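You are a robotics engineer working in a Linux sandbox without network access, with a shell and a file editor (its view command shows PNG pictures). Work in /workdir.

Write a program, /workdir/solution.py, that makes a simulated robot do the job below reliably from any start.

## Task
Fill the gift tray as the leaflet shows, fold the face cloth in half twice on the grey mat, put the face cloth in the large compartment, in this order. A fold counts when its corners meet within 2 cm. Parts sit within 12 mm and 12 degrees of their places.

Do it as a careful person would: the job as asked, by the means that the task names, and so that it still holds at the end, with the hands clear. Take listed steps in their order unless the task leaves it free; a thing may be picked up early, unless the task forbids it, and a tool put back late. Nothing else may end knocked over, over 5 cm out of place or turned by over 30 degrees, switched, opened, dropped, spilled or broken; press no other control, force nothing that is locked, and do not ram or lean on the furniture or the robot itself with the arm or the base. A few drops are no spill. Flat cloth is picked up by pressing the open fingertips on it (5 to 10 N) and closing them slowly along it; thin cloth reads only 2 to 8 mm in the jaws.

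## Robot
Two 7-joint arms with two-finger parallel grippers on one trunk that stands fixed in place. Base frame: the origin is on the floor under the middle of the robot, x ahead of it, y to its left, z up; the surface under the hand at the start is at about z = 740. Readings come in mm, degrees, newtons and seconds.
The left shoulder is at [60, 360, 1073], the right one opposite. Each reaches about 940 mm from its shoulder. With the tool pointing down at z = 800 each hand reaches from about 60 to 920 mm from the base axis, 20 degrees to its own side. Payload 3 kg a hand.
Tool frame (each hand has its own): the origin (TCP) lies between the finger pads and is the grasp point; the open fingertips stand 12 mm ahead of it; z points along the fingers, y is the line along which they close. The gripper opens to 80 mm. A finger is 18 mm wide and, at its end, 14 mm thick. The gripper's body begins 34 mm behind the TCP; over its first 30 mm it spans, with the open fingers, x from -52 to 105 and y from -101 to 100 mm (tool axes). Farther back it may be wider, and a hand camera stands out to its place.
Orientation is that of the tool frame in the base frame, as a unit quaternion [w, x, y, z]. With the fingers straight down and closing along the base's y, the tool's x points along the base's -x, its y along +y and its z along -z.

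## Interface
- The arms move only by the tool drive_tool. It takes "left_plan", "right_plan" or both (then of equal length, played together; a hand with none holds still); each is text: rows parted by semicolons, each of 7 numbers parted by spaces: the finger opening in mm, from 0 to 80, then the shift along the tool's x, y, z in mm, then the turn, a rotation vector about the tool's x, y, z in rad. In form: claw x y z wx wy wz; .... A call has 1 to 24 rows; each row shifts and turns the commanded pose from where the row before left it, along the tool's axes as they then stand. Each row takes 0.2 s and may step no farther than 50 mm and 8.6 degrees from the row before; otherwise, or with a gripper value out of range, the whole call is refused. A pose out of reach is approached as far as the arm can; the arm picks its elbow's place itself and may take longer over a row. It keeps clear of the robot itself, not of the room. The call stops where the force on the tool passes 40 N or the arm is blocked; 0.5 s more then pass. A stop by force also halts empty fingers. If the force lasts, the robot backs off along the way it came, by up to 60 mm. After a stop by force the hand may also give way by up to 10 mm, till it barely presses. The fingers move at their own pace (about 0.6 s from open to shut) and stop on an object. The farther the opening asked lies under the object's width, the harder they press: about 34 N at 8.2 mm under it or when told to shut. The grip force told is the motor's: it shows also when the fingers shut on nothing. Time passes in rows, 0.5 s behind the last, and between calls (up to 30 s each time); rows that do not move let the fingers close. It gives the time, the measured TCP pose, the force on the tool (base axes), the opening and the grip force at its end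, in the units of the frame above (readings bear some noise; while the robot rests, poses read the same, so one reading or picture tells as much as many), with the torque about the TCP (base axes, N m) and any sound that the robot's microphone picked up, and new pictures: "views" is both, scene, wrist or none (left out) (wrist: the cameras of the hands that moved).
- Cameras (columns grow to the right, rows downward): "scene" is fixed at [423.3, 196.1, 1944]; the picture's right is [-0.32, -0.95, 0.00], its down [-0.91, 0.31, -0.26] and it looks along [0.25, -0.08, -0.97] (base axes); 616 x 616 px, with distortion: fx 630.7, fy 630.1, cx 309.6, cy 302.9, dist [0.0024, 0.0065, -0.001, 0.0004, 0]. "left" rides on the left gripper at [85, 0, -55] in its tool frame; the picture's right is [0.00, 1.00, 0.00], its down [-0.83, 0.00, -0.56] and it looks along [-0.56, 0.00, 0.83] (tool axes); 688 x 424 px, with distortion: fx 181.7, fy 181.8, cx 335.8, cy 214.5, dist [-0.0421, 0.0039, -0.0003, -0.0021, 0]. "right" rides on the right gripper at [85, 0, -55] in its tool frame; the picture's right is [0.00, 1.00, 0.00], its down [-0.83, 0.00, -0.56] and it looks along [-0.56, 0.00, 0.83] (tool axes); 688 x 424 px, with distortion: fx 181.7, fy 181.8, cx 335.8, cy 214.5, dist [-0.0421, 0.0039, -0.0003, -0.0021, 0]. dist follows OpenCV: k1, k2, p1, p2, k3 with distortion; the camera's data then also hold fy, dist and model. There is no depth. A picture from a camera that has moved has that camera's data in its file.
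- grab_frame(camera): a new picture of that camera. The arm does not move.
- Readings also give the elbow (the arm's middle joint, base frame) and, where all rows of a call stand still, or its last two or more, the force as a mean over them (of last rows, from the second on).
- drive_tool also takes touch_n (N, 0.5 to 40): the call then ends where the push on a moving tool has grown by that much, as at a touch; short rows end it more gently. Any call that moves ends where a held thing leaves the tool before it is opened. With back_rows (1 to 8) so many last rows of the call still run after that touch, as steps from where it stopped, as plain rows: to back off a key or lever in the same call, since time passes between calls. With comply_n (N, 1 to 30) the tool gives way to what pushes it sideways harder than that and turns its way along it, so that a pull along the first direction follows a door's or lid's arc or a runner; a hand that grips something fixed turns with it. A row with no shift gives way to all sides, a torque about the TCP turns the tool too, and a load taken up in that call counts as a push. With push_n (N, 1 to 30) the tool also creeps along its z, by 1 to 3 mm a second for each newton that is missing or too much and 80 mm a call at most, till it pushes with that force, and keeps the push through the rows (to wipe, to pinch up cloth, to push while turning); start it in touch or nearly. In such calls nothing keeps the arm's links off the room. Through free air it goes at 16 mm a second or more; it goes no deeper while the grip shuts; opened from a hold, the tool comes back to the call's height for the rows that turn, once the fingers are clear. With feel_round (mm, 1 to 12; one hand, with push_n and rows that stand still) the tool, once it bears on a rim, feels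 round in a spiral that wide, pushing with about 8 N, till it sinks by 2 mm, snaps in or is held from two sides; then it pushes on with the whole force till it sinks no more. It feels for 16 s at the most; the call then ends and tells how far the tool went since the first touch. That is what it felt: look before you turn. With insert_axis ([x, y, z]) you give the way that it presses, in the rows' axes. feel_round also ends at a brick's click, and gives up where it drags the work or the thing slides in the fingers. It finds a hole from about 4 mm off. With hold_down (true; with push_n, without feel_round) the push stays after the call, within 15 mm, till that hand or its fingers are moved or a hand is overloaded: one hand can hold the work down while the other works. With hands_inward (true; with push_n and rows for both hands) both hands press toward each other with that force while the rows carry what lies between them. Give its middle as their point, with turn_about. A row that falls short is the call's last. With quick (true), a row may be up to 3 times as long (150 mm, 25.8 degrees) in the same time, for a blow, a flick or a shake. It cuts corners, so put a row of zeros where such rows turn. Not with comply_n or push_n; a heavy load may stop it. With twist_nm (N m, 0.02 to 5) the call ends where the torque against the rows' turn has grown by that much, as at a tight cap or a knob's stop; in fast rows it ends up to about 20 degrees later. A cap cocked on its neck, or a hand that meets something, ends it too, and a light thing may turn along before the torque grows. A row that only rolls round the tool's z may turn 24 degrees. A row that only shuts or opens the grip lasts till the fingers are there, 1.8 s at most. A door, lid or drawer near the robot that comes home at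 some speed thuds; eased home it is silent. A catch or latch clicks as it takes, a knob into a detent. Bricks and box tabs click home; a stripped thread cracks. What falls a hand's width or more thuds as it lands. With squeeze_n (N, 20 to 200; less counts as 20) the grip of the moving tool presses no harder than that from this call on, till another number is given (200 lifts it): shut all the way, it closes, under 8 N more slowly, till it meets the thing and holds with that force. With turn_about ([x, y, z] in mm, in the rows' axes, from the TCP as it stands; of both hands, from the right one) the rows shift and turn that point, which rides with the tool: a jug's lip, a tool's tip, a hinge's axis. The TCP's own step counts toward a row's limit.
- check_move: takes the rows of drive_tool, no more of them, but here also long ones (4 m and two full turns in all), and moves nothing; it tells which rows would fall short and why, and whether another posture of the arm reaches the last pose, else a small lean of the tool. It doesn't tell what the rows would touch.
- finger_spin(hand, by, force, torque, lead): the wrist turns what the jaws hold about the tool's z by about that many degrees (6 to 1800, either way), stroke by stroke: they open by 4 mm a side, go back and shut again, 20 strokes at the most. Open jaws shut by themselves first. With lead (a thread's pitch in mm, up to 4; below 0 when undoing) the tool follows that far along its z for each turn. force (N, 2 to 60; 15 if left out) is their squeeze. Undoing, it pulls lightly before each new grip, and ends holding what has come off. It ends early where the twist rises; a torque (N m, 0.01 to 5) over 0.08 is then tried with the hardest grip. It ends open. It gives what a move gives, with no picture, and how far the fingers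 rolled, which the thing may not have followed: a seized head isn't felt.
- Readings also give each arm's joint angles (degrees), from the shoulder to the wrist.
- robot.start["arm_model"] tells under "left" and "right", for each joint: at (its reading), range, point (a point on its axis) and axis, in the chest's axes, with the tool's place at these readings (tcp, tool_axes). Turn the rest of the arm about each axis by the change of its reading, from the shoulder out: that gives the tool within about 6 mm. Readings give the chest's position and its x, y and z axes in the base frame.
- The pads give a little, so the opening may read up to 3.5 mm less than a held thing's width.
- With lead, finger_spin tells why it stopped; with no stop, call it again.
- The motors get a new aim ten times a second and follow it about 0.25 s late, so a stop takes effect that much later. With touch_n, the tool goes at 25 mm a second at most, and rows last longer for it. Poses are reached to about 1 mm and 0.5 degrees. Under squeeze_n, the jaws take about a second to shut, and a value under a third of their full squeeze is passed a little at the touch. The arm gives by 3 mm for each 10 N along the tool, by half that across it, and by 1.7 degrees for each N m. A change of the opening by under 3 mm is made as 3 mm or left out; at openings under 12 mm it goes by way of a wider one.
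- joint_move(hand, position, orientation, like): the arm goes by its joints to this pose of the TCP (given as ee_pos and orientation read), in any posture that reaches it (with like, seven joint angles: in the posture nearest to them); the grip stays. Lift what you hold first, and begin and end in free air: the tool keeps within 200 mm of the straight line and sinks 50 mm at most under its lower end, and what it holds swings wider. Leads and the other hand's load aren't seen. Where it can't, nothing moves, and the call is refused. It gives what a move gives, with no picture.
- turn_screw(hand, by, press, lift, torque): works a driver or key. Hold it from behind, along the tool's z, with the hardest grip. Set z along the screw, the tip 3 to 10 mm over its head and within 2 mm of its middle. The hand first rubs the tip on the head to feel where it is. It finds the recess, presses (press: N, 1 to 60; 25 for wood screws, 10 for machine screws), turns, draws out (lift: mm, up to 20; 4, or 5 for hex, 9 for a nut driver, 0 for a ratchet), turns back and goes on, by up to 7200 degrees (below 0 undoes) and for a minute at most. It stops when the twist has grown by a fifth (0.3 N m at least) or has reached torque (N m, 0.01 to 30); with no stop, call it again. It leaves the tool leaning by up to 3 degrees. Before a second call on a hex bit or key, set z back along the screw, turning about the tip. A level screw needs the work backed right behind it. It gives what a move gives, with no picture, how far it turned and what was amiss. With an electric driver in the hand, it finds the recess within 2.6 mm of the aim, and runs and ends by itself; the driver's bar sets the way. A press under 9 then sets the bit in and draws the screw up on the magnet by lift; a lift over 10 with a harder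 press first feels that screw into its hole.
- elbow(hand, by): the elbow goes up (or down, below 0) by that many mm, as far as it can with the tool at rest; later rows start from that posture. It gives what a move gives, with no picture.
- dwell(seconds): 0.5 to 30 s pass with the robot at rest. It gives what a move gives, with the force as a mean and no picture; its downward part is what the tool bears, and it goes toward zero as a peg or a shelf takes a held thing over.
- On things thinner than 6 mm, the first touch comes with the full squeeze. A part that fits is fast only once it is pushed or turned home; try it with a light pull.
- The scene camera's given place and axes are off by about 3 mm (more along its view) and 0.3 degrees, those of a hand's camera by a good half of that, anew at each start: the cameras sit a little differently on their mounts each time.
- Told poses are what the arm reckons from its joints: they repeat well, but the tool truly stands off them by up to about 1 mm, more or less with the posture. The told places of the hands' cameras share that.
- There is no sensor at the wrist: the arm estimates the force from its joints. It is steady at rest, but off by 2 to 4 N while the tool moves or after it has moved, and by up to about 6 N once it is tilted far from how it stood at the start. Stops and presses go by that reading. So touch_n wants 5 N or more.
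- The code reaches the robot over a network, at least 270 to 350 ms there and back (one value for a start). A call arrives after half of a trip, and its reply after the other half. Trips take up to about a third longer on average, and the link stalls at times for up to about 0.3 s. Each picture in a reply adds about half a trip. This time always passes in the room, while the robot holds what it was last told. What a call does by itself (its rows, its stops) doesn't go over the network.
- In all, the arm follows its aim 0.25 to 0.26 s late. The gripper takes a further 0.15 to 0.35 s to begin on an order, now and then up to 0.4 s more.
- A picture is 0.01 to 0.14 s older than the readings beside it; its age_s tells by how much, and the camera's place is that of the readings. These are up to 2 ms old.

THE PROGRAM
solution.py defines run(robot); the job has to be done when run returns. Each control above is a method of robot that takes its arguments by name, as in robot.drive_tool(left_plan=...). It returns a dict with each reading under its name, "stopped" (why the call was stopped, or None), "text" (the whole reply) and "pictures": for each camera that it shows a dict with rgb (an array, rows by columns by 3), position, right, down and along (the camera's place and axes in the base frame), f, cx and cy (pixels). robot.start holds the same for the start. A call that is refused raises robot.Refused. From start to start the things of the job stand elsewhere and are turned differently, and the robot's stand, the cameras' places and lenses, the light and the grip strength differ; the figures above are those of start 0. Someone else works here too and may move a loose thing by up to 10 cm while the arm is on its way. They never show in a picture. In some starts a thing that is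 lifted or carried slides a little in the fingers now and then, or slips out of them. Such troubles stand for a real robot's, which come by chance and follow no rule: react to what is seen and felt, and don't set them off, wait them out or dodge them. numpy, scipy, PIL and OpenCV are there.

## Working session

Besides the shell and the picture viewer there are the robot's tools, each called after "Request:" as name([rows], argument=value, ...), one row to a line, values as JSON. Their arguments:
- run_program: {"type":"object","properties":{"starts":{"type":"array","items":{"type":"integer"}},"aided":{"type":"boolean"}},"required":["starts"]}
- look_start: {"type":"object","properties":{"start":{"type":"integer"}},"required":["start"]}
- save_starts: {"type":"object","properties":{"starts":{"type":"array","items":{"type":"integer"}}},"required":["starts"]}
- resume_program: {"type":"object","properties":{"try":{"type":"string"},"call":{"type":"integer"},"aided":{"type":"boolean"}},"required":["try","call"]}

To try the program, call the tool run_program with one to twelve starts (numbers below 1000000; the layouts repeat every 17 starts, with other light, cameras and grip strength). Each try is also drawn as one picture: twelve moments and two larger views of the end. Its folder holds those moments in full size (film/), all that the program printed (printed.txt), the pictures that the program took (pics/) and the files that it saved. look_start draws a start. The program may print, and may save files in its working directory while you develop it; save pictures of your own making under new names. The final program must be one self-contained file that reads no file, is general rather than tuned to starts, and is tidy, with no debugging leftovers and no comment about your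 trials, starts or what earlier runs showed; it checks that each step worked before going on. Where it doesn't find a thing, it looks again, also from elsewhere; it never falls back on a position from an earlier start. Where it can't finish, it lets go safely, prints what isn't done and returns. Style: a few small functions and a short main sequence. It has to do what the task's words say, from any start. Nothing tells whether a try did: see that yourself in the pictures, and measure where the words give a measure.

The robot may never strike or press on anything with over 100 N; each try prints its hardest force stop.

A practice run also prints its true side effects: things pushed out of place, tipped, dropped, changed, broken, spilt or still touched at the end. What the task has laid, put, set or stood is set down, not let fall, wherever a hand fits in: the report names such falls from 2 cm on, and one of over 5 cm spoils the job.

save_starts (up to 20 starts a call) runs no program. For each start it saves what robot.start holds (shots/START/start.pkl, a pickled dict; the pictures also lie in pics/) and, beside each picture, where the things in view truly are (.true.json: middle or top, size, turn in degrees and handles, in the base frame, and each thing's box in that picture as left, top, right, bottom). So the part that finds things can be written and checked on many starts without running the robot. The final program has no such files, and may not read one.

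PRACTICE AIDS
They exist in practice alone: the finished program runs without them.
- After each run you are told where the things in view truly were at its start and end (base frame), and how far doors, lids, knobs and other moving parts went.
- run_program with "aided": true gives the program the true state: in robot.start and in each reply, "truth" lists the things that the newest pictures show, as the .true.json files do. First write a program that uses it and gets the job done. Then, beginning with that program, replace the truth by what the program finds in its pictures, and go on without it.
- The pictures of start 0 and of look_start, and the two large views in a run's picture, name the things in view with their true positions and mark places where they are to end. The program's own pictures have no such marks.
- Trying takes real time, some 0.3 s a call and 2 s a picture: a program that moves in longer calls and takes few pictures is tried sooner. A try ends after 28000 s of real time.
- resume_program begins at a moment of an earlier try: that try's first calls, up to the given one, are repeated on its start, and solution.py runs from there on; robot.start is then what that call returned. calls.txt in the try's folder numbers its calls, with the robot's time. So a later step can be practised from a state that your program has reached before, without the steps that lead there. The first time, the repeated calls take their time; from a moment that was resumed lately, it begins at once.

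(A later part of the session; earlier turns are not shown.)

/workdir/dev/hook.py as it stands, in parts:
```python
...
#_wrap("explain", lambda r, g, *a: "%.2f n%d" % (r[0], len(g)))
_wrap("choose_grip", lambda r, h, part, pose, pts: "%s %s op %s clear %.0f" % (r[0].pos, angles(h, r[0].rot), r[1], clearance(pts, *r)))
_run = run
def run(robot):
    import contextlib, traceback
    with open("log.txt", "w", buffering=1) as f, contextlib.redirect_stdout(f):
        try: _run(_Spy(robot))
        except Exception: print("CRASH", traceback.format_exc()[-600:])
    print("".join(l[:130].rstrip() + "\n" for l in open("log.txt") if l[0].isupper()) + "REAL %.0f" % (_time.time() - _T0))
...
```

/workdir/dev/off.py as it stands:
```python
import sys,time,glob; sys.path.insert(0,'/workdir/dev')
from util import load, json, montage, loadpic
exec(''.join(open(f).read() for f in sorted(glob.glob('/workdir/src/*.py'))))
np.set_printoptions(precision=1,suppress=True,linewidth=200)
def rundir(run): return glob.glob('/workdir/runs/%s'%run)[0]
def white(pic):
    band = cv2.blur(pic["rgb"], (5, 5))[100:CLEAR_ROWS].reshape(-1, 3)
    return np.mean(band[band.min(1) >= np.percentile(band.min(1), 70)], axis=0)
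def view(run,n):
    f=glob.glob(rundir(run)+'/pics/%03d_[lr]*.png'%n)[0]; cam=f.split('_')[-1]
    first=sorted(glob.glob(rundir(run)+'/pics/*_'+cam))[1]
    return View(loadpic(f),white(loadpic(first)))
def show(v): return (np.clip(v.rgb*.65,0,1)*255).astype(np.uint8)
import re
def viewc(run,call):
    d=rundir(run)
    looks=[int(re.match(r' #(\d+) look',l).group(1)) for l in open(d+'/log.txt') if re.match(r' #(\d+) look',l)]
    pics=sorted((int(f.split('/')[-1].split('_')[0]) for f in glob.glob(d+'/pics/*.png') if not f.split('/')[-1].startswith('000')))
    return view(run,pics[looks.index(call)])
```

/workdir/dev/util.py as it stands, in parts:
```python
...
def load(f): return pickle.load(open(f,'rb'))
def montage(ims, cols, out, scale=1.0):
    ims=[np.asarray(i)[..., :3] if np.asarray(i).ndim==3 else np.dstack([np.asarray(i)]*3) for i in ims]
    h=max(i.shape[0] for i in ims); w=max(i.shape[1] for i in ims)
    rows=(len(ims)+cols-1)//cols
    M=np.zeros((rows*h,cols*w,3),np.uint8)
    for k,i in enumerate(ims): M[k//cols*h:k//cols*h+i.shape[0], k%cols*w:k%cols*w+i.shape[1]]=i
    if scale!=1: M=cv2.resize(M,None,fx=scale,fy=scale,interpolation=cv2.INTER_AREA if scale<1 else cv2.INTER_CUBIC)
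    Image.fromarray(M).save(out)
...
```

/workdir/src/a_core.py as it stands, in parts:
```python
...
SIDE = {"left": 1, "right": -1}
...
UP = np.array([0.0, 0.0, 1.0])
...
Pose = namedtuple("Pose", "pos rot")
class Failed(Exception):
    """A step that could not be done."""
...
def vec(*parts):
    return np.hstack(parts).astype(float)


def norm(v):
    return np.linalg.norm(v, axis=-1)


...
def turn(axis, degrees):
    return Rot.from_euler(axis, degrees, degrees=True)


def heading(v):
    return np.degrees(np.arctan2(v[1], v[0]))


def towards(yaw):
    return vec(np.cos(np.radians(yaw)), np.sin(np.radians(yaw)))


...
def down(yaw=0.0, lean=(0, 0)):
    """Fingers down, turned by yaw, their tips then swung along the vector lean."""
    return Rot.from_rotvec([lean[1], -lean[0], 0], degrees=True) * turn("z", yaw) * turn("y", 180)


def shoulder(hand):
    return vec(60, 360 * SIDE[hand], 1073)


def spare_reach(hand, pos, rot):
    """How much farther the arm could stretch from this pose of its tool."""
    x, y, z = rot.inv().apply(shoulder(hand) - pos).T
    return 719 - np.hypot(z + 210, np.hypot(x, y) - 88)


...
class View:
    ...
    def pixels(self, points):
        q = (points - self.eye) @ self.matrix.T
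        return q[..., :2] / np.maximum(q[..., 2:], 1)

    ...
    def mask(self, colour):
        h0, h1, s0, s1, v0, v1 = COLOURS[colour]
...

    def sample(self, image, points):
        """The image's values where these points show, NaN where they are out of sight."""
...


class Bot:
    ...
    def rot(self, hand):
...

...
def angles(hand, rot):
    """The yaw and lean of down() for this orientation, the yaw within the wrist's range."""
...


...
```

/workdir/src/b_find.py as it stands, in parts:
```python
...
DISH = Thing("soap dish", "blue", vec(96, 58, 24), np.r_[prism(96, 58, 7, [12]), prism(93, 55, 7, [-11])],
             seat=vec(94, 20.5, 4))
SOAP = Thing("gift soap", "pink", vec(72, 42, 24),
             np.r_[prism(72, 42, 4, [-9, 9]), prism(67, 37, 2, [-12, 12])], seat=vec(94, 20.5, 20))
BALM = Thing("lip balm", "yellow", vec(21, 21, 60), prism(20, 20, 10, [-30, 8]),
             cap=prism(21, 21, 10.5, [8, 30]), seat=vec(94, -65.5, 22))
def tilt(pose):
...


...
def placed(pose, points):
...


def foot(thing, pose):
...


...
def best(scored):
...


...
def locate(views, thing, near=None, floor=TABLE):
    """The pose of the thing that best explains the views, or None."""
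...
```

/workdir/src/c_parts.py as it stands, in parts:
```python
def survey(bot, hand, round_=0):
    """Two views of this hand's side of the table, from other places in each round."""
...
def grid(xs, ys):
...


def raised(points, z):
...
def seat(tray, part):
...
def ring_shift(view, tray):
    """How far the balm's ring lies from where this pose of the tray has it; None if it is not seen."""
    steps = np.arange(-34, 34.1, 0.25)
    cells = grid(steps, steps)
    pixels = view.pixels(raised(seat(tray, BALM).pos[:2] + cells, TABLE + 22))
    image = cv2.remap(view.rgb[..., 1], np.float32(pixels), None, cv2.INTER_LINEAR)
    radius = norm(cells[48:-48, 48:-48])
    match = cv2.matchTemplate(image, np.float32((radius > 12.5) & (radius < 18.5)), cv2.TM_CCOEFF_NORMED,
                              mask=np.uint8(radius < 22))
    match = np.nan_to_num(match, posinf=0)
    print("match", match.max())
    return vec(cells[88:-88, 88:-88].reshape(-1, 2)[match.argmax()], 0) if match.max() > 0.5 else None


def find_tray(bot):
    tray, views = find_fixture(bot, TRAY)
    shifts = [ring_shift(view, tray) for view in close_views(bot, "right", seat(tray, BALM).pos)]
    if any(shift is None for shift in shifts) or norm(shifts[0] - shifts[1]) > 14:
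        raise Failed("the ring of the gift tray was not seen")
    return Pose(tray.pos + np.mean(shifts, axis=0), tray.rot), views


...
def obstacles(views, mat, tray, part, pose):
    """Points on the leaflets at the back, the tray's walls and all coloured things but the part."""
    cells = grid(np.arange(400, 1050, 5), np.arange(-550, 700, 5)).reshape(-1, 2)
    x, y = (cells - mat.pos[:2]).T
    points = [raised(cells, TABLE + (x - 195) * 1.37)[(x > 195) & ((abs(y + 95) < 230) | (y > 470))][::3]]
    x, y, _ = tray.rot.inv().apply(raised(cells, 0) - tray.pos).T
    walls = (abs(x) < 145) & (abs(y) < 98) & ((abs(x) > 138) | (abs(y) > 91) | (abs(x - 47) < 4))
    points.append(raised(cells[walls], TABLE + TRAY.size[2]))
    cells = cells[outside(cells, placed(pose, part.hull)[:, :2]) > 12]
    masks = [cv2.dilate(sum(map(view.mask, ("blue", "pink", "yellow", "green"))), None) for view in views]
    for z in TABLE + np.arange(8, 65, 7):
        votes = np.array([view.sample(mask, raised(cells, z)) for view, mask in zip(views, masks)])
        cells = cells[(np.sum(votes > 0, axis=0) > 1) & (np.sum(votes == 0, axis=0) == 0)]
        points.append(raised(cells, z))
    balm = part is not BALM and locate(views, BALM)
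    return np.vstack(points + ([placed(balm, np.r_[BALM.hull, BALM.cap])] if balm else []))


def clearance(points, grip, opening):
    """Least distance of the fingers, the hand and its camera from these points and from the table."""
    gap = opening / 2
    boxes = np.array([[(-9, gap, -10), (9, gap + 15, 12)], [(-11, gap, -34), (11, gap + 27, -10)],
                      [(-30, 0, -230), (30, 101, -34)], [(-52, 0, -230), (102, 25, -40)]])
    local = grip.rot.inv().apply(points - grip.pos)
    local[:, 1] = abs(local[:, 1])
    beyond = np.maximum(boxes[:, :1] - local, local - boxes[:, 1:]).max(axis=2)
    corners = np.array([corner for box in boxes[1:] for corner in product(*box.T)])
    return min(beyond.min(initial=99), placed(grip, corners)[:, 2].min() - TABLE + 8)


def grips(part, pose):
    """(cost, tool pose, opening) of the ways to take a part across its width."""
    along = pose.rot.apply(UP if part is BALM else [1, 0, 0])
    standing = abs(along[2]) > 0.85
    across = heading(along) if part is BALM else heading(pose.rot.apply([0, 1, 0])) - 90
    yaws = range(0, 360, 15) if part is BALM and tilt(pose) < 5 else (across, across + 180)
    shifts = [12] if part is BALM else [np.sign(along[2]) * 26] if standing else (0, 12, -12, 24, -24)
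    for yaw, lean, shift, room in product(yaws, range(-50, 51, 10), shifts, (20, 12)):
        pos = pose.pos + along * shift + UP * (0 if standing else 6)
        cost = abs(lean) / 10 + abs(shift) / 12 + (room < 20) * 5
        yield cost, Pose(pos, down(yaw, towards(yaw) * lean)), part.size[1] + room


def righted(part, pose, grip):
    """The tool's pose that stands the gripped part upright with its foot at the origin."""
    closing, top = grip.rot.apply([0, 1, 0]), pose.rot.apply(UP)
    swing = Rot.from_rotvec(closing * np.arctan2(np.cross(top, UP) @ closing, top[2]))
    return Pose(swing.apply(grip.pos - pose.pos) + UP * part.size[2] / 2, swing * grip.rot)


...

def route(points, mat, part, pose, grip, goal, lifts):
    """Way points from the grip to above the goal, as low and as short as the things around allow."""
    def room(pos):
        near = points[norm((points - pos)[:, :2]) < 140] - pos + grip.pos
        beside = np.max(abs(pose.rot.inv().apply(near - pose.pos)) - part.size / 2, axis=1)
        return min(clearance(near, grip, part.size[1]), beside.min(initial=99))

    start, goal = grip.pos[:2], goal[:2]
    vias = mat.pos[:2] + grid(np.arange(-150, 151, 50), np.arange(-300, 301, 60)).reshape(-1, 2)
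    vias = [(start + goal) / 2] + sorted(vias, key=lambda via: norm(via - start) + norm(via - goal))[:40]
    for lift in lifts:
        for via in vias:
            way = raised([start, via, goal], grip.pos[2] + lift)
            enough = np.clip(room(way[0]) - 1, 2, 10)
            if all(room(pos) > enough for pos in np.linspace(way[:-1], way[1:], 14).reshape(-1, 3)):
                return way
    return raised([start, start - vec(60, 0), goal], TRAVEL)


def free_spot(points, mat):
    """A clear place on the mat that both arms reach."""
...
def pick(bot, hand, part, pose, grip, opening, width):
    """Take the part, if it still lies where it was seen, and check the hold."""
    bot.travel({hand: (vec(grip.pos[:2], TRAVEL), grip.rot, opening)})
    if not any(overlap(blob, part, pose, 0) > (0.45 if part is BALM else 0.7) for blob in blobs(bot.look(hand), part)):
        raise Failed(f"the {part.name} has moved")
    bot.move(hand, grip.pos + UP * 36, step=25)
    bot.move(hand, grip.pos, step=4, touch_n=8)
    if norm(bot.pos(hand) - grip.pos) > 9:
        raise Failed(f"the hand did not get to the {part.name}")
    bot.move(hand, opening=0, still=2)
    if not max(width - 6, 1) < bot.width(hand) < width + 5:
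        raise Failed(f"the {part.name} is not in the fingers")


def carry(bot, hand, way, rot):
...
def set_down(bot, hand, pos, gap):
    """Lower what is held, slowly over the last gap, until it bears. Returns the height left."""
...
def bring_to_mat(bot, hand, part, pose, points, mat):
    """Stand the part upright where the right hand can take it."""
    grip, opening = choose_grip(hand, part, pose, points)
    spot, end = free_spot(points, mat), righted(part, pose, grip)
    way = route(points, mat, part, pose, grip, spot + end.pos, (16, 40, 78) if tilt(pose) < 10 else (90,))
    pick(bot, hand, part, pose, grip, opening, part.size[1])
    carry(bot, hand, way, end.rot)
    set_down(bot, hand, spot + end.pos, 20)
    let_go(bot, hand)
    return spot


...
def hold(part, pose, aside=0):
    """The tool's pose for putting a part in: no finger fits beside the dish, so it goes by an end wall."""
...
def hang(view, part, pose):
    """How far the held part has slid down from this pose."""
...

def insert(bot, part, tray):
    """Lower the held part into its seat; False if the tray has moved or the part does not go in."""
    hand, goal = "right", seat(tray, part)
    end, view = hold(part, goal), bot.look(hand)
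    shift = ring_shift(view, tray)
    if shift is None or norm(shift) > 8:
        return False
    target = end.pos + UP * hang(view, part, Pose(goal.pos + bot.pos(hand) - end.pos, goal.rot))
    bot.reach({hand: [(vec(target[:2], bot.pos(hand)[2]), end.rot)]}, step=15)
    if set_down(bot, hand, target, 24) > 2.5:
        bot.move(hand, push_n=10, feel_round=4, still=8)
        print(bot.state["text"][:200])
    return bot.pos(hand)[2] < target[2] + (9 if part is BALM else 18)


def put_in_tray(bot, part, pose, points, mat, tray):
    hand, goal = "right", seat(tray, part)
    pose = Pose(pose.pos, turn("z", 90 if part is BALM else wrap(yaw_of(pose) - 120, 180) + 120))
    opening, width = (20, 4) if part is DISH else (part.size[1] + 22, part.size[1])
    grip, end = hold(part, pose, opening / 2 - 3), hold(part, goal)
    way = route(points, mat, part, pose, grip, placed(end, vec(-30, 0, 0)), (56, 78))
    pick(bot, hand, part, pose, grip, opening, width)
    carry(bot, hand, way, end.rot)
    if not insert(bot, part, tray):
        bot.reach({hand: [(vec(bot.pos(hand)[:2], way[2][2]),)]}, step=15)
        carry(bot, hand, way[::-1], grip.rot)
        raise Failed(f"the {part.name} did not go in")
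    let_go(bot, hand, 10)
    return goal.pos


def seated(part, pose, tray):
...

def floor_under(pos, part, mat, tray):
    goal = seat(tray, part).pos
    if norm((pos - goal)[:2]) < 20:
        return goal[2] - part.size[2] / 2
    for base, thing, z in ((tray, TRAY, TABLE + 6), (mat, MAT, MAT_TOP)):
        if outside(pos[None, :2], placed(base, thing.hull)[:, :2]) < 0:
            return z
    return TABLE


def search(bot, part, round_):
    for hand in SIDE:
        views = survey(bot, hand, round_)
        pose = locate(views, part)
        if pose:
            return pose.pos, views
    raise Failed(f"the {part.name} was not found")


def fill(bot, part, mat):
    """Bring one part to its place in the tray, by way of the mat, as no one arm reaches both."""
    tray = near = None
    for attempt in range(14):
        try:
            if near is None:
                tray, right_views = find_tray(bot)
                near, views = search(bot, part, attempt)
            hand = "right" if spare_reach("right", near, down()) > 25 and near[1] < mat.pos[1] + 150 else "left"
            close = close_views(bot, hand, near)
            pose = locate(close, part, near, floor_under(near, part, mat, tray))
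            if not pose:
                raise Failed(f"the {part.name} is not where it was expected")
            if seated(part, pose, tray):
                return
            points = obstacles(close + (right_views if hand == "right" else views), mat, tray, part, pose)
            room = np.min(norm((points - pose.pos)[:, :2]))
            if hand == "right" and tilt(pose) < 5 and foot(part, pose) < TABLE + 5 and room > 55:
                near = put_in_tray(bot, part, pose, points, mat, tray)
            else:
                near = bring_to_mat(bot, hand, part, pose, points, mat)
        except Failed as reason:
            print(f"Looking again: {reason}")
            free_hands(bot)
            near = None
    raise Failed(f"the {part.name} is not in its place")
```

View /tmp/a.png

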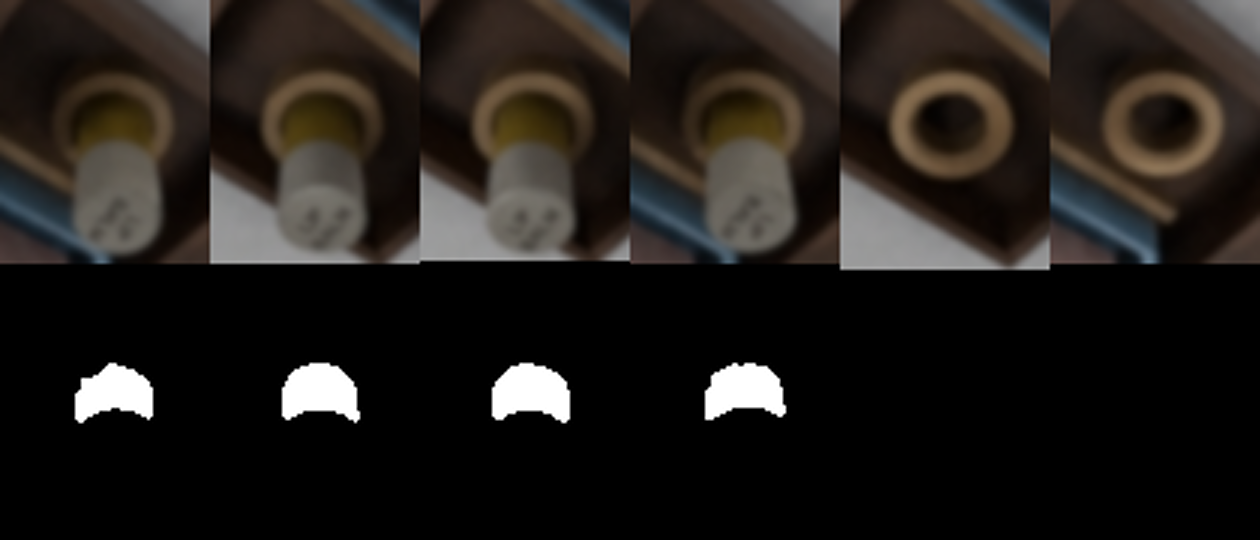

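```bash
cd /workdir && python3 - <<'EOF'
import re
p='src/c_parts.py'; s=open(p).read()
def rep(a,b):
    global s
    assert s.count(a)==1,(s.count(a),a)
    s=s.replace(a,b)
rep('    print("match", match.max())\n','')
rep('        print(bot.state["text"][:200])\n','')
rep('''    if any(shift is None for shift in shifts) or norm(shifts[0] - shifts[1]) > 14:
        raise Failed("the ring of the gift tray was not seen")
    return Pose(tray.pos + np.mean(shifts, axis=0), tray.rot), views
''','''    if all(shift is not None for shift in shifts):
        tray = Pose(tray.pos + np.mean(shifts, axis=0), tray.rot)
    return tray, views
''')
rep('(abs(y + 95) < 230)','(abs(y + 115) < 215)')
rep('''[(-30, 0, -230), (30, 101, -34)], [(-52, 0, -230), (102, 25, -40)]])''',
    '''[(-30, 0, -110), (30, 101, -34)], [(-52, 0, -110), (102, 25, -40)],
                      [(-70, 0, -260), (70, 70, -110)]])''')
rep('''    yaws = range(0, 360, 15) if part is BALM and tilt(pose) < 5 else (across, across + 180)
    shifts = [12] if part is BALM else [np.sign(along[2]) * 26] if standing else (0, 12, -12, 24, -24)
    for yaw, lean, shift, room in product(yaws, range(-50, 51, 10), shifts, (20, 12)):
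        pos = pose.pos + along * shift + UP * (0 if standing else 6)
        cost = abs(lean) / 10 + abs(shift) / 12 + (room < 20) * 5
        yield cost, Pose(pos, down(yaw, towards(yaw) * lean)), part.size[1] + room
''','''    yaws = range(0, 360, 15) if part is BALM and tilt(pose) < 5 else (across, across + 180)
    shifts = [12] if part is BALM else [np.sign(along[2]) * 26] if standing else (0, 14, -14, 28, -28)
    for yaw, lean, shift, (skew, room) in product(yaws, range(-50, 51, 10), shifts,
                                                  ((0, 22), (0, 12), (15, 22), (-15, 22))):
        pos = pose.pos + along * shift + UP * (0 if standing else 6)
        cost = abs(lean) / 10 + abs(shift) / 14 + abs(skew) / 2 + (22 - room) / 2
        yield cost, Pose(pos, down(yaw + skew, towards(yaw + skew) * lean)), part.size[1] + room
''')
a=s.index('def righted'); b=s.index('def route')
s=s[:a]+'''def righted(hand, part, pose, grip, spot):
    """The tool's pose that stands the gripped part on the spot, or else lays it with its top to the arm."""
    closing, top = grip.rot.apply([0, 1, 0]), pose.rot.apply(UP)
    swing = Rot.from_rotvec(closing * np.arctan2(np.cross(top, UP) @ closing, top[2]))
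    swings = [turn("z", yaw) * swing for yaw in (0, 60, -60, 120, -120, 180)]
    for cost, swing in enumerate(swings + [turn("z", heading(shoulder(hand) - spot) - heading(top))]):
        pos = spot + swing.apply(grip.pos - pose.pos) - UP * foot(part, Pose(0, swing * pose.rot))
        end = Pose(pos, swing * grip.rot)
        if norm(angles(hand, end.rot)[1:]) < 53 and spare_reach(hand, *end) > 10 and clearance(UP[None], end, 40) > 0:
            break
    return cost ** 2 / 2, end


def choose_grip(hand, part, pose, points, spot):
    """The grip with the most room around the hand: its pose, its opening and its pose at the spot."""
    points = points[norm((points - pose.pos)[:, :2]) < 220]
    scored = []
    for cost, grip, opening in grips(part, pose):
        if spare_reach(hand, *grip) > 3:
            room = clearance(points, grip, opening)
            twist = angles(hand, grip.rot)[0] - heading(grip.pos - shoulder(hand)) + 20 * SIDE[hand]
            detour, end = righted(hand, part, pose, grip, spot)
            worth = 2 * min(room, 0) + min(room, 12) + min(room, 40) / 5 - cost - detour - (twist / 90) ** 2
            scored.append((worth, (grip, opening, end)))
    if not scored:
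        raise Failed(f"the {part.name} is out of reach")
    return best(scored)[1]


'''+s[b:]
rep('''    grip, opening = choose_grip(hand, part, pose, points)
    spot, end = free_spot(points, mat), righted(part, pose, grip)
    way = route(points, mat, part, pose, grip, spot + end.pos, (16, 40, 78) if tilt(pose) < 10 else (90,))
    pick(bot, hand, part, pose, grip, opening, part.size[1])
    carry(bot, hand, way, end.rot)
    set_down(bot, hand, spot + end.pos, 20)
''','''    spot = free_spot(points, mat)
    grip, opening, end = choose_grip(hand, part, pose, points, spot)
    way = route(points, mat, part, pose, grip, end.pos, (14, 40, 78) if tilt(pose) < 10 else (60, 90))
    pick(bot, hand, part, pose, grip, opening, part.size[1])
    carry(bot, hand, way, end.rot)
    set_down(bot, hand, end.pos, 20)
''')
rep('''    """Take the part, if it still lies where it was seen, and check the hold."""''',
    '''    """Take the part, if it still lies where it was seen. Returns how much higher than planned it is held."""''')
rep('''        raise Failed(f"the {part.name} is not in the fingers")
''','''        raise Failed(f"the {part.name} is not in the fingers")
    return bot.pos(hand)[2] - grip.pos[2]
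''')
rep('def insert(bot, part, tray):','def insert(bot, part, tray, higher):')
rep('''    target = end.pos + UP * hang(view, part, Pose(goal.pos + bot.pos(hand) - end.pos, goal.rot))
''','''    target = end.pos + UP * higher
    target += UP * hang(view, part, Pose(goal.pos + bot.pos(hand) - target, goal.rot))
''')
rep('def put_in_tray(bot, part, pose, points, mat, tray):','def put_in_tray(bot, part, pose, points, mat, tray, attempt):')
rep('hold(part, pose, opening / 2 - 3)','hold(part, pose, (4, 6, 7.5)[attempt % 3])')
rep('''placed(end, vec(-30, 0, 0)), (56, 78))
    pick(bot, hand, part, pose, grip, opening, width)''','''placed(end, vec(-30 * (part is not SOAP), 0, 0)), (56, 78))
    higher = pick(bot, hand, part, pose, grip, opening, width)''')
rep('if not insert(bot, part, tray):','if not insert(bot, part, tray, higher):')
rep('''def floor_under''','''def balm_in_ring(views, tray):
    """The ring hides too much of the balm to locate it, but its body shows in the hole from all sides."""
    axis = seat(tray, BALM).pos - np.outer(range(10, 24), UP)
    return all(np.mean(view.sample(view.mask("yellow"), axis)) > 0.6 for view in views)


def floor_under''')
rep('''def search(bot, part, round_):
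    for hand in SIDE:
        views = survey(bot, hand, round_)
''','''def search(bot, part, attempt):
    for hand, round_ in product(SIDE, range(3)):
        views = survey(bot, hand, attempt + round_)
''')
rep('''            if not pose:
                raise Failed(f"the {part.name} is not where it was expected")
            if seated(part, pose, tray):
                return
''','''            if balm_in_ring(close, tray) if part is BALM else pose and seated(part, pose, tray):
                return
            if not pose:
                raise Failed(f"the {part.name} is not where it was expected")
''')
rep('put_in_tray(bot, part, pose, points, mat, tray)\n','put_in_tray(bot, part, pose, points, mat, tray, attempt)\n')
open(p,'w').write(s)
p='dev/hook.py'; s=open(p).read()
rep('''lambda r, h, part, pose, pts: "%s %s op %s clear %.0f" % (r[0].pos, angles(h, r[0].rot), r[1], clearance(pts, *r)))''',
    '''lambda r, h, part, pose, pts, spot: "%s %s op %s clear %.0f end %s %s" % (r[0].pos, angles(h, r[0].rot), r[1], clearance(pts, *r[:2]), r[2].pos, angles(h, r[2].rot)))''')
open(p,'w').write(s)
EOF
cat > /tmp/t.py <<'EOF'
exec(open('/workdir/dev/off.py').read())
def test(run,calls,part,mat,near,hand='left',poses=None):
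    vs=[viewc(run,c) for c in calls]
    mat=Pose(vec(mat,741),turn('z',0)); tray=Pose(mat.pos+vec(-30,-315,13),turn('z',0))
    pose=locate(vs[:2],part,vec(near))
    pts=obstacles(vs,mat,tray,part,pose); spot=free_spot(pts,mat)
    for pose in (poses(pose) if poses else [pose]):
        t=time.time()
        r=choose_grip(hand,part,pose,pts,spot)
        print(pose.pos,'top',round(heading(pose.rot.apply(UP))),r[0].pos, angles(hand, r[0].rot), r[1], round(clearance(pts, *r[:2])), r[2].pos, angles(hand, r[2].rot),'%.1fs'%(time.time()-t))
        print('   ',route(pts,mat,part,pose,r[0],r[2].pos,(14,40,78) if tilt(pose)<10 else (60,90)).round().tolist())
test('018_start3',(40,42,36,38),DISH,(655,-10),(930,214,752))
import subprocess
print(subprocess.run("sed -n '/#220/,$p' runs/018_start6/log.txt | grep 'look' | head -8",shell=True,capture_output=True,text=True).stdout)
EOF
python3 /tmp/t.py
```

```text
[930.9 213.5 752. ] top 0 [930.9 213.5 758. ] [-160.9   47.2   16.4] 80.0 5 [645. 120. 759.] [-160.9   47.2   16.4] 0.1s
    [[931.0, 214.0, 836.0], [788.0, 167.0, 836.0], [645.0, 120.0, 836.0]]
 #225 look right 
 #227 look right 
 #229 look right 
 #232 look right 
 #235 look left 
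 #237 look left 
 #239 look left 
 #241 look left 
```

```bash
cd /workdir && sed -i '/^test(/,$d' /tmp/t.py && cat >> /tmp/t.py <<'EOF'
test('018_start6',(239,241,235,237),BALM,(655,-60),(708,101,753),poses=lambda p:[Pose(p.pos,turn('z',a)*p.rot) for a in range(0,360,45)])
EOF
python3 /tmp/t.py
```

```text
[707.7  99.7 749.6] top -24 [718.7  94.8 755.6] [-38.9  23.4 -18.8] 43.0 -5 [584.5  75.7 757.8] [-223.5  -21.8   20.6] 0.1s
    [[719.0, 95.0, 816.0], [652.0, 85.0, 816.0], [584.0, 76.0, 816.0]]
[707.7  99.7 749.6] top 21 [718.9 104.  755.6] [ 36.1 -24.2 -17.7] 43.0 -4 [584.5  75.7 757.8] [-193.5   29.2   -7. ] 0.1s
    [[719.0, 104.0, 816.0], [655.0, 120.0, 816.0], [584.0, 76.0, 816.0]]
[707.7  99.7 749.6] top 66 [712.6 110.6 755.6] [ 81.1  -6.2 -39.5] 43.0 19 [597.1  63.6 785.1] [81.1  7.7 49.4] 0.1s
    [[713.0, 111.0, 816.0], [605.0, 60.0, 816.0], [597.0, 64.0, 816.0]]
[707.7  99.7 749.6] top 111 [703.4 110.9 755.6] [ 96.1   4.3 -39.8] 43.0 20 [592.6  63.7 785.1] [96.1 -5.3 49.7] 0.1s
    [[703.0, 111.0, 816.0], [655.0, 120.0, 816.0], [593.0, 64.0, 816.0]]
[707.7  99.7 749.6] top 156 [696.7 104.5 755.6] [-218.9   31.1  -25.1] 43.0 11 [601.7  69.3 785.1] [-158.9  -46.7  -18. ] 0.1s
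    [[697.0, 105.0, 816.0], [655.0, 120.0, 816.0], [602.0, 69.0, 816.0]]
[707.7  99.7 749.6] top -159 [696.5  95.3 755.6] [-173.9   39.8    4.3] 43.0 -9 [601.3  67.6 785.1] [-173.9  -49.7   -5.3] 0.1s
    [[697.0, 95.0, 816.0], [655.0, 120.0, 816.0], [601.0, 68.0, 816.0]]
[707.7  99.7 749.6] top -114 [702.8  88.7 755.6] [-113.9  -12.1  -27.4] 43.0 0 [584.5  75.7 757.8] [-208.5  -26.4   14.3] 0.1s
    [[703.0, 89.0, 816.0], [644.0, 82.0, 816.0], [584.0, 76.0, 816.0]]
[707.7  99.7 749.6] top -69 [712.   88.5 755.6] [-68.9  10.8 -28. ] 43.0 3 [584.5  75.7 757.8] [-208.5  -26.4   14.3] 0.1s
    [[712.0, 88.0, 816.0], [648.0, 82.0, 816.0], [584.0, 76.0, 816.0]]
```

```bash
cd /workdir && sed -i 's/clearance(UP\[None\], end, 40) > 0/clearance(UP[None], end, 40) > 6/' src/c_parts.py && nproc && ls dev && sed -n '/def pinch/,$p' dev/base.py && for e in e2 e3 e4 e5; do echo "## $e"; cat dev/$e.py; done
```

```text
2
base.py
e1.py
e10.py
e11.py
e12.py
e13.py
e2.py
e3.py
e4.py
e5.py
e6.py
e7.py
e8.py
e9.py
hook.py
last.py
m_parts.py
mont.py
off.py
t1.py
t2.py
tops.py
util.py
def pinch(b, E, U, yaw, lean=5, bite=28, gap=6, z=756, push=7, views="none", rows=12):
    """E: edge point, U: inward unit vector"""
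    op = bite + gap
    P = {h: E[h] + U[h] * (bite - op / 2) for h in E}
    b.go({h: [(vec(P[h], z + 40), tool(yaw[h], U[h] * lean), op), (vec(P[h], z + 10),), (vec(P[h], z + 3),), (vec(P[h], z),)] for h in E})
    cl(b, "near", E)
    def path(h):
        out = [(b.pos(h), None, op)]
        for k in range(1, rows + 1):
            g = op * (1 - k / rows)
            out.append((b.pos(h) + vec(U[h] * (op - 5) / 2 * max(0, k - 1) / (rows - 1), 0), None, g))
        return out
    b.go({h: path(h) for h in E}, push_n=push, still=2, views=views)
    cl(b, "closed", E)

def arc(b, h, Q, z1, H, R=None):
    P = b.pos(h); R0 = b.rot(h)
    w = (R0.inv() * (R0 if R is None else R)).as_rotvec()
    return [(vec(P[:2] + (Q - P[:2]) * (1 - np.cos(a)) / 2, P[2] + (z1 - P[2]) * a / np.pi + H * np.sin(a)), R0 * Rot.from_rotvec(w * a / np.pi)) for a in np.linspace(0, np.pi, 13)[1:]]


def low_arc(b, h, Q, z1, H, R):
    P = b.pos(h); R0 = b.rot(h)
    w = (R0.inv() * R).as_rotvec()
    return [(vec(P[:2] + (Q - P[:2]) * f, P[2] + (z1 - P[2]) * min(1, 2 * f) + H * u), R0 * Rot.from_rotvec(w * min(1, f * 1.3))) for f, u in
            ((.02, .25), (.1, .55), (.22, .85), (.36, 1), (.5, .95), (.62, .65), (.74, .35), (.84, .12), (.92, .02), (.97, 0), (1, 0))]


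def sarc(P, R0, Q, z1, H, R, p=2.0, n=16):
    w = (R0.inv() * R).as_rotvec()
    out = []
    for a in np.linspace(0, np.pi, n + 1)[1:]:
        c, s = np.cos(a), np.sin(a)
        q = p if c < 0 else 1.6
        k = (abs(c) ** q + abs(s) ** q) ** (-1 / q)
        out.append((vec(P[:2] + (Q - P[:2]) * (1 - c * k) / 2, P[2] + (z1 - P[2]) * a / np.pi + H * s * k), R0 * Rot.from_rotvec(w * a / np.pi)))
    return out

def ol(b):
    print("      outline", np.array(b.truth["face cloth"]["corners"]).astype(int).tolist(), b.truth["face cloth"]["centre"])


def rel(b):
    C = corners(b)
    print("      rel", (C[[1, 0, 3]] - C[2]).astype(int).tolist())

## e2
def cl(b, tag):
    c = b.truth["face cloth"]
    print(tag, "t=%.1f" % b.s["clock"], "real %.0f" % (time.time() - T0), c["own_corners"], c["lies_open"], c["top_z"])
    for h in HANDS: print("     ", h, b.pos(h), b.force(h), b.width(h), b.s[h + "_finger_force"])

def run(robot):
    global T0
    T0 = time.time()
    b = Bot(robot)
    T = b.truth
    mat = np.array(T["grey mat"]["top"])
    C = np.array(T["face cloth"]["own_corners"]); mid = np.array(T["face cloth"]["centre"])
    R = {"left": down(-90), "right": down(90)}
    P = {}
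    for h, c in (("left", C[3]), ("right", C[2])):
        d = (mid - c)[:2]; P[h] = c[:2] + 18 * d / np.linalg.norm(d)
    b.go({h: [(vec(P[h], 900), R[h], 40), (vec(P[h], 772), R[h], 40)] for h in HANDS})
    cl(b, "above")
    b.go({h: [(vec(P[h], 758), R[h], 40)] for h in HANDS}, step=5)
    cl(b, "near")
    b.go({h: [(None, None, 40)] for h in HANDS}, push_n=7, still=4, views="wrist")
    print(b.s["text"][:300])
    cl(b, "pressed")
    b.go({h: [(None, None, g) for g in (35, 30, 25, 20, 15, 10, 5, 0)] for h in HANDS}, push_n=7, still=2, views="both")
    cl(b, "closed")
    b.go({h: [(vec(P[h], 800), R[h])] for h in HANDS}, step=15, views="both")
    cl(b, "lift")
    S = {"left": 1, "right": -1}
    b.go({h: [(vec(mat[0], mat[1] + S[h] * 110, 1080), R[h])] for h in HANDS}, step=25, views="scene")
    cl(b, "up")
    for w in (120, 125, 130, 135):
        b.go({h: [(vec(mat[0], mat[1] + S[h] * w, 1080), R[h])] for h in HANDS}, step=5, still=3)
        cl(b, "w%d" % w)
    b.look("scene")
    b.go({h: [(vec(mat[0] + 130, mat[1] + S[h] * 130, 1060), R[h]), (vec(mat[0] + 100, mat[1] + S[h] * 130, 990), R[h]), (vec(mat[0] - 100, mat[1] + S[h] * 130, 800), R[h]), (vec(mat[0] - 135, mat[1] + S[h] * 130, 762), R[h])] for h in HANDS}, step=20, views="scene")
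    cl(b, "laid")
    b.go({h: [(None, None, 40)] for h in HANDS}, still=2)
    b.go({h: [(b.pos(h) + vec(-10, 0, 50), R[h]), (vec(mat[0] - 30, mat[1] + S[h] * 200, 980), down(0, -15), 80)] for h in HANDS}, views="both")
    cl(b, "free")
## e3
def run(robot):
    b = Bot(robot)
    mat = vec(655, -10, 742)
    R = {"left": down(-90), "right": down(90)}
    cl(b, "start")
    W = 107
    def both(*pts, **kw):
        b.go({h: [(vec(mat[0] + x, mat[1] + SIDE[h] * W, z), R[h]) for x, z in pts] for h in HANDS}, **kw)
    both((-280, 1060), (-280, 830))
    cl(b, "front")
    both((-200, 790), (40, 775), (80, 762), step=25, views="wrist")
    cl(b, "laid")
    b.go({h: [(None, None, 30), (b.pos(h) + vec(35, SIDE[h] * 10, 3),), (b.pos(h) + vec(35, SIDE[h] * 25, 60),), (vec(mat[0] - 30, mat[1] + SIDE[h] * 100, 900), None, 80)] for h in HANDS}, views="wrist")
    cl(b, "free")
    C = np.array(b.truth["face cloth"]["own_corners"])
    src = {"left": C[0], "right": C[1]}; dst = {"left": C[3], "right": C[2]}
    P = {h: src[h][:2] + vec(12, -SIDE[h] * 15) for h in HANDS}
    Q = {h: dst[h][:2] + vec(-22, -SIDE[h] * 15) for h in HANDS}
    b.go({h: [(vec(P[h], 790), R[h], 34), (vec(P[h], 765),), (vec(P[h], 759),)] for h in HANDS})
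    cl(b, "near")
    b.go({h: [(None, None, 34), (None, None, 34), (None, None, 34), (None, None, 0)] for h in HANDS}, push_n=7, views="wrist")
    cl(b, "closed")
    def arc(h):
        out = []
        for a in np.linspace(0, np.pi, 15)[1:]:
            out.append((vec(P[h] + (Q[h] - P[h]) * (1 - np.cos(a)) / 2, 757 + 8 * a / np.pi + 95 * np.sin(a)),))
        return out
    b.go({h: arc(h) for h in HANDS}, views="wrist")
    cl(b, "folded")
    b.go({h: [(None, None, 30)] for h in HANDS}, views="wrist")
    cl(b, "open")
    b.go({h: [(b.pos(h) + vec(35, 0, 3),), (b.pos(h) + vec(35, 0, 60),), (vec(mat[0] - 30, mat[1] + SIDE[h] * 100, 900), None, 80)] for h in HANDS}, views="wrist")
    cl(b, "free")
## e4
def run(robot):
    b = Bot(robot)
    mat = vec(655, -10, 742)
    R = {"left": down(-90), "right": down(90)}
    cl(b, "start")
    W = 119
    def both(*pts, **kw):
        b.go({h: [(vec(mat[0] + x, mat[1] + SIDE[h] * W, z), R[h]) for x, z in pts] for h in HANDS}, **kw)
    both((-160, 860), (-280, 1020), (-280, 830))
    cl(b, "front")
    both((-200, 790), (40, 775), (75, 764), step=30)
    cl(b, "laid")
    def release():
        b.go({h: [(None, None, 70), (b.pos(h) + vec(0, 0, 40),), (vec(mat[0] - 30, mat[1] + SIDE[h] * 90, 920), None, 80)] for h in HANDS}, views="wrist")
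        cl(b, "free")
    release()
    C = np.array(b.truth["face cloth"]["own_corners"])
    src = {"left": C[3], "right": C[2]}; dst = {"left": C[0], "right": C[1]}
    P = {h: src[h][:2] + vec(10, -SIDE[h] * 15) for h in HANDS}
    Q = {h: dst[h][:2] + vec(-20, -SIDE[h] * 14) for h in HANDS}
    b.go({h: [(vec(P[h], 790), R[h], 30), (vec(P[h], 765),), (vec(P[h], 759),), (vec(P[h], 756),)] for h in HANDS})
    cl(b, "near")
    b.go({h: [(None, None, 0)] for h in HANDS}, push_n=7)
    cl(b, "closed")
    def arc(h):
        out = []
        for a in np.linspace(0, np.pi, 13)[1:]:
            out.append((vec(P[h] + (Q[h] - P[h]) * (1 - np.cos(a)) / 2, 757 + 10 * a / np.pi + 95 * np.sin(a)),))
        return out
    b.go({h: arc(h) for h in HANDS})
    cl(b, "folded")
    release()
## e5
def run(robot):
    b = Bot(robot)
    b.grip = {h: 80 for h in HANDS}
    mat = vec(655, -10, 742)
    R = {"left": down(-90), "right": down(90)}
    cl(b, "start")
    def release():
        b.go({h: [(None, None, 60), (b.pos(h) + vec(0, 0, 40),), (vec(mat[0] - 30, mat[1] + SIDE[h] * 90, 920), None, 80)] for h in HANDS}, views="wrist")
        cl(b, "free")
    C = np.array(b.truth["face cloth"]["own_corners"])
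    src = {"left": C[3], "right": C[2]}
    P = {h: src[h][:2] + vec(18 if h == "left" else 13, -SIDE[h] * 15) for h in HANDS}
    b.go({h: [(vec(P[h], 790), R[h], 32), (vec(P[h], 765),), (vec(P[h], 759),), (vec(P[h], 756),)] for h in HANDS})
    cl(b, "near")
    b.go({h: [(b.pos(h) + vec(1.6 * k, 0, 0), None, 32 - 4 * k) for k in range(9)] for h in HANDS}, push_n=7, still=2, views="wrist")
    print(b.s["text"][:200].split("left_ee")[0])
    cl(b, "closed")
    C = np.array(b.truth["face cloth"]["own_corners"])
    dst = {"left": C[0], "right": C[1]}
    P = {h: b.pos(h)[:2] for h in HANDS}
    Q = {h: dst[h][:2] + vec(-28, -SIDE[h] * 14) for h in HANDS}
    def arc(h):
        out = []
        for a in np.linspace(0, np.pi, 13)[1:]:
            out.append((vec(P[h] + (Q[h] - P[h]) * (1 - np.cos(a)) / 2, 757 + 10 * a / np.pi + 95 * np.sin(a)),))
        return out
    b.go({h: arc(h) for h in HANDS}, views="wrist")
    cl(b, "folded")
    release()
```

```bash
cd /workdir && for e in e8 e9 e13; do echo "## $e"; cat dev/$e.py; done; cat dev/tops.py; ls runs/017_start0/pics/*.png | tail -3; ls runs/003_start12/pics/*.png runs/006_start12/pics/*.png runs/005_start12/pics/*.png runs/004_start12/pics/*.png | tr '\n' ' '
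```

```text
## e8
def run(robot):
    b = Bot(robot)
    b.grip = {h: 80 for h in HANDS}
    mat = vec(655, -10, 742); comp = vec(578, -325)
    Y = {"left": -90, "right": 90}
    C = corners(b)
    src = {"left": C[0], "right": C[1]}
    pinch(b, {h: src[h][:2] + vec(0, -SIDE[h] * 15) for h in HANDS}, {h: vec(-1, 0) for h in HANDS}, Y, rows=10)
    C = corners(b)
    dst = {"left": C[3], "right": C[2]}
    Q = {h: dst[h][:2] + vec(28, -5 - SIDE[h] * 16) for h in HANDS}
    b.go({h: low_arc(b, h, Q[h], 769, 60, tool(Y[h], (10, 0))) for h in HANDS})
    cl(b, "end")
    b.go({h: [(None, None, 50), (vec(Q[h], 810),), (vec(mat[0] - 110, mat[1] + SIDE[h] * 90, 880), tool(Y[h]), 80)] for h in HANDS}, views="wrist")
    cl(b, "free")
    C = corners(b)
    b.go({"left": [(vec(560, 120, 850), tool(0))], "right": [(vec(560, -330, 900), tool(0))]})
    h = "left"
    xm = (C[0][0] + C[3][0]) / 2 + 45
    pinch(b, {h: vec(xm, max(C[0][1], C[3][1]))}, {h: vec(0, -1)}, {h: 0}, lean=9, bite=38, z=758, views="wrist")
    C = corners(b)
    xm = (C[1][0] + C[2][0]) / 2 + 45
    b.go({h: low_arc(b, h, vec(xm, C[2][1] + 38), 779, 55, tool(0, (0, 10)))}, views="wrist")
    cl(b, "folded", [h])
    b.go({h: [(None, None, 64), (b.pos(h) + vec(0, 0, 40),), (vec(560, -70, 850), tool(0), 80)]}, views="wrist")
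    cl(b, "free", [h])
    b.go({"left": [(vec(560, 300, 950), tool(0))], "right": [(vec(560, -160, 850), tool(0))]})
    C = corners(b)
    h = "right"
    pinch(b, {h: vec(C[:, 0].mean() + 45, C[:, 1].min())}, {h: vec(0, 1)}, {h: 0}, lean=14, bite=48, gap=8, z=762, views="wrist")
    p = b.pos(h)
    x = comp[0] - 22
    b.go({h: [(p + vec(0, -20, 30), tool(0, (0, 15))), (vec(x, comp[1] + 130, 815),), (vec(x, comp[1] + 20, 815),)]}, step=25, views="wrist")
    cl(b, "over", [h])
    b.go({h: [(vec(x, comp[1] - 25, 790),), (vec(x, comp[1] - 30, 776), tool(0, (0, 5)))]}, step=20, views="wrist")
    cl(b, "in", [h])
    b.go({h: [(None, None, 60), (b.pos(h) + vec(0, 0, 50),), (vec(comp[0] + 20, comp[1], 850), tool(0), 80)]}, views="wrist")
    cl(b, "free", [h])
## e9
def run(robot):
    b = Bot(robot)
    b.grip = {h: 80 for h in HANDS}
    mat = vec(655, -10, 742); comp = vec(578, -325)
    Y = {"left": -90, "right": 90}
    C = corners(b)
    src = {"left": C[0], "right": C[1]}
    pinch(b, {h: src[h][:2] + vec(0, -SIDE[h] * 15) for h in HANDS}, {h: vec(-1, 0) for h in HANDS}, Y, rows=10, bite=36, views="wrist")
    P0 = {h: b.pos(h) for h in HANDS}; R0 = {h: b.rot(h) for h in HANDS}
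    tests = ((2.0, 95), (1.2, 95), (1.55, 95))
    for p, H in tests:
        C = corners(b)
        dst = {"left": C[3], "right": C[2]}
        Q = {h: dst[h][:2] + vec(36, -5 - SIDE[h] * 16) for h in HANDS}
        A = {h: sarc(P0[h], R0[h], Q[h], 770, H, tool(Y[h], (10, 0)), p) for h in HANDS}
        b.go(A, views="wrist")
        cl(b, "end %s" % p); ol(b)
        if (p, H) != tests[-1]:
            b.go({h: sarc(b.pos(h), b.rot(h), P0[h][:2], 760, 90, R0[h], 1.6, 10) for h in HANDS})
            cl(b, "back")
    b.go({h: [(None, None, 56), (vec(Q[h], 810),), (vec(mat[0] - 110, mat[1] + SIDE[h] * 90, 880), tool(Y[h]), 80)] for h in HANDS}, views="wrist")
    cl(b, "free"); ol(b)
## e13
def run(robot):
    b = Bot(robot)
    b.grip = {h: 80 for h in HANDS}
    comp = vec(578, -325)
    h = "right"
    C = corners(b); rel(b)
    lean = 11
    pinch(b, {h: vec(C[:, 0].mean() + 52, C[:, 1].min())}, {h: vec(0, 1)}, {h: 0}, lean=lean, bite=60, gap=10, z=761, views="wrist", push=9, rows=14)
    rel(b)
    p = b.pos(h)
    x = comp[0] - 12
    b.go({h: [(p + vec(0, -10, 25), tool(0, (0, 20))), (vec(x, comp[1] + 135, 806),), (vec(x, comp[1] + 60, 802),)]}, step=25, views="wrist")
    cl(b, "over", [h]); rel(b)
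    b.go({h: [(vec(x, comp[1] - 5, 790),), (vec(x, comp[1] - 25, 778), tool(0, (0, 15)))]}, step=20, views="wrist")
    cl(b, "in", [h]); rel(b)
    b.go({h: [(b.pos(h) + vec(0, 0, 4), None, 70), (b.pos(h) + vec(0, 0, 50),), (vec(comp[0] + 20, comp[1], 850), tool(0), 80)]}, views="wrist")
    cl(b, "free", [h]); rel(b); ol(b)
import sys; sys.path.insert(0,'/workdir/dev')
from util import *
run=glob.glob('/workdir/runs/%s*'%sys.argv[1])[0]; cols=int(sys.argv[2]); x,y,half,z,mm=map(float,sys.argv[3].split(','))
fs=[]
for pat in sys.argv[4:]: fs+=sorted(glob.glob(run+'/pics/'+pat+'.png'))
print([f.split('/')[-1][:-4] for f in fs])
montage([top(loadpic(f),(x,y),half,z,mm) for f in fs],cols,'/tmp/a.png')
runs/017_start0/pics/277_right.png
runs/017_start0/pics/281_right.png
runs/017_start0/pics/283_right.png
runs/003_start12/pics/000_left.png runs/003_start12/pics/000_right.png runs/003_start12/pics/000_scene.png runs/003_start12/pics/004_left.png runs/003_start12/pics/004_right.png runs/003_start12/pics/005_left.png runs/003_start12/pics/005_right.png runs/003_start12/pics/005_scene.png runs/003_start12/pics/006_left.png runs/003_start12/pics/006_right.png runs/003_start12/pics/006_scene.png runs/003_start12/pics/007_scene.png runs/003_start12/pics/013_scene.png runs/003_start12/pics/014_scene.png runs/003_start12/pics/015_scene.png runs/003_start12/pics/017_left.png runs/003_start12/pics/017_right.png runs/003_start12/pics/017_scene.png runs/004_start12/pics/009_scene.png runs/004_start12/pics/010_scene.png runs/004_start12/pics/011_left.png runs/004_start12/pics/011_right.png runs/005_start12/pics/010_scene.png runs/005_start12/pics/012_left.png runs/005_start12/pics/012_right.png runs/005_start12/pics/014_left.png runs/005_start12/pics/014_right.png runs/005_start12/pics/017_left.png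 runs/005_start12/pics/017_right.png runs/005_start12/pics/019_left.png runs/005_start12/pics/019_right.png runs/005_start12/pics/020_left.png runs/005_start12/pics/020_right.png runs/005_start12/pics/022_left.png runs/005_start12/pics/022_right.png runs/006_start12/pics/018_left.png runs/006_start12/pics/018_right.png runs/006_start12/pics/023_left.png runs/006_start12/pics/023_right.png runs/006_start12/pics/028_left.png runs/006_start12/pics/028_right.png 
```

```bash
cd /workdir && cat > /tmp/t.py <<'EOF'
exec(open('/workdir/dev/off.py').read())
def truth(s):
    for f in glob.glob(f'shots/{s}/pics/*.true.json'):
        for t in json.load(open(f))['things']:
            if t['name']=='face cloth': return t
def topv(v,c,half,z,mm=1):
    st=np.arange(half,-half,-mm); px=v.pixels(raised(vec(c[:2])+grid(st,st),z))
    return cv2.remap(show(v),np.float32(px),None,cv2.INTER_CUBIC)
ims=[]
for s in (0,3,4,6,7,9,15,16):
    t=truth(s); run='018_start%d'%s
    for c in (5,19):
        v=viewc(run,c); im=topv(v,t['centre'],150,746)
        for k,p in enumerate(t['own_corners']):
            q=(int(150-(p[1]-t['centre'][1])),int(150-(p[0]-t['centre'][0])))
            cv2.circle(im,q,3,(255,0,0),1); cv2.putText(im,'%d:%d'%(k,p[2]-742),q,0,0.4,(255,255,0))
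        cv2.putText(im,str(s),(5,15),0,0.5,(255,255,255)); ims.append(im)
montage(ims,4,'/tmp/a.png')
EOF
python3 /tmp/t.py
```

```text
(no output)
```

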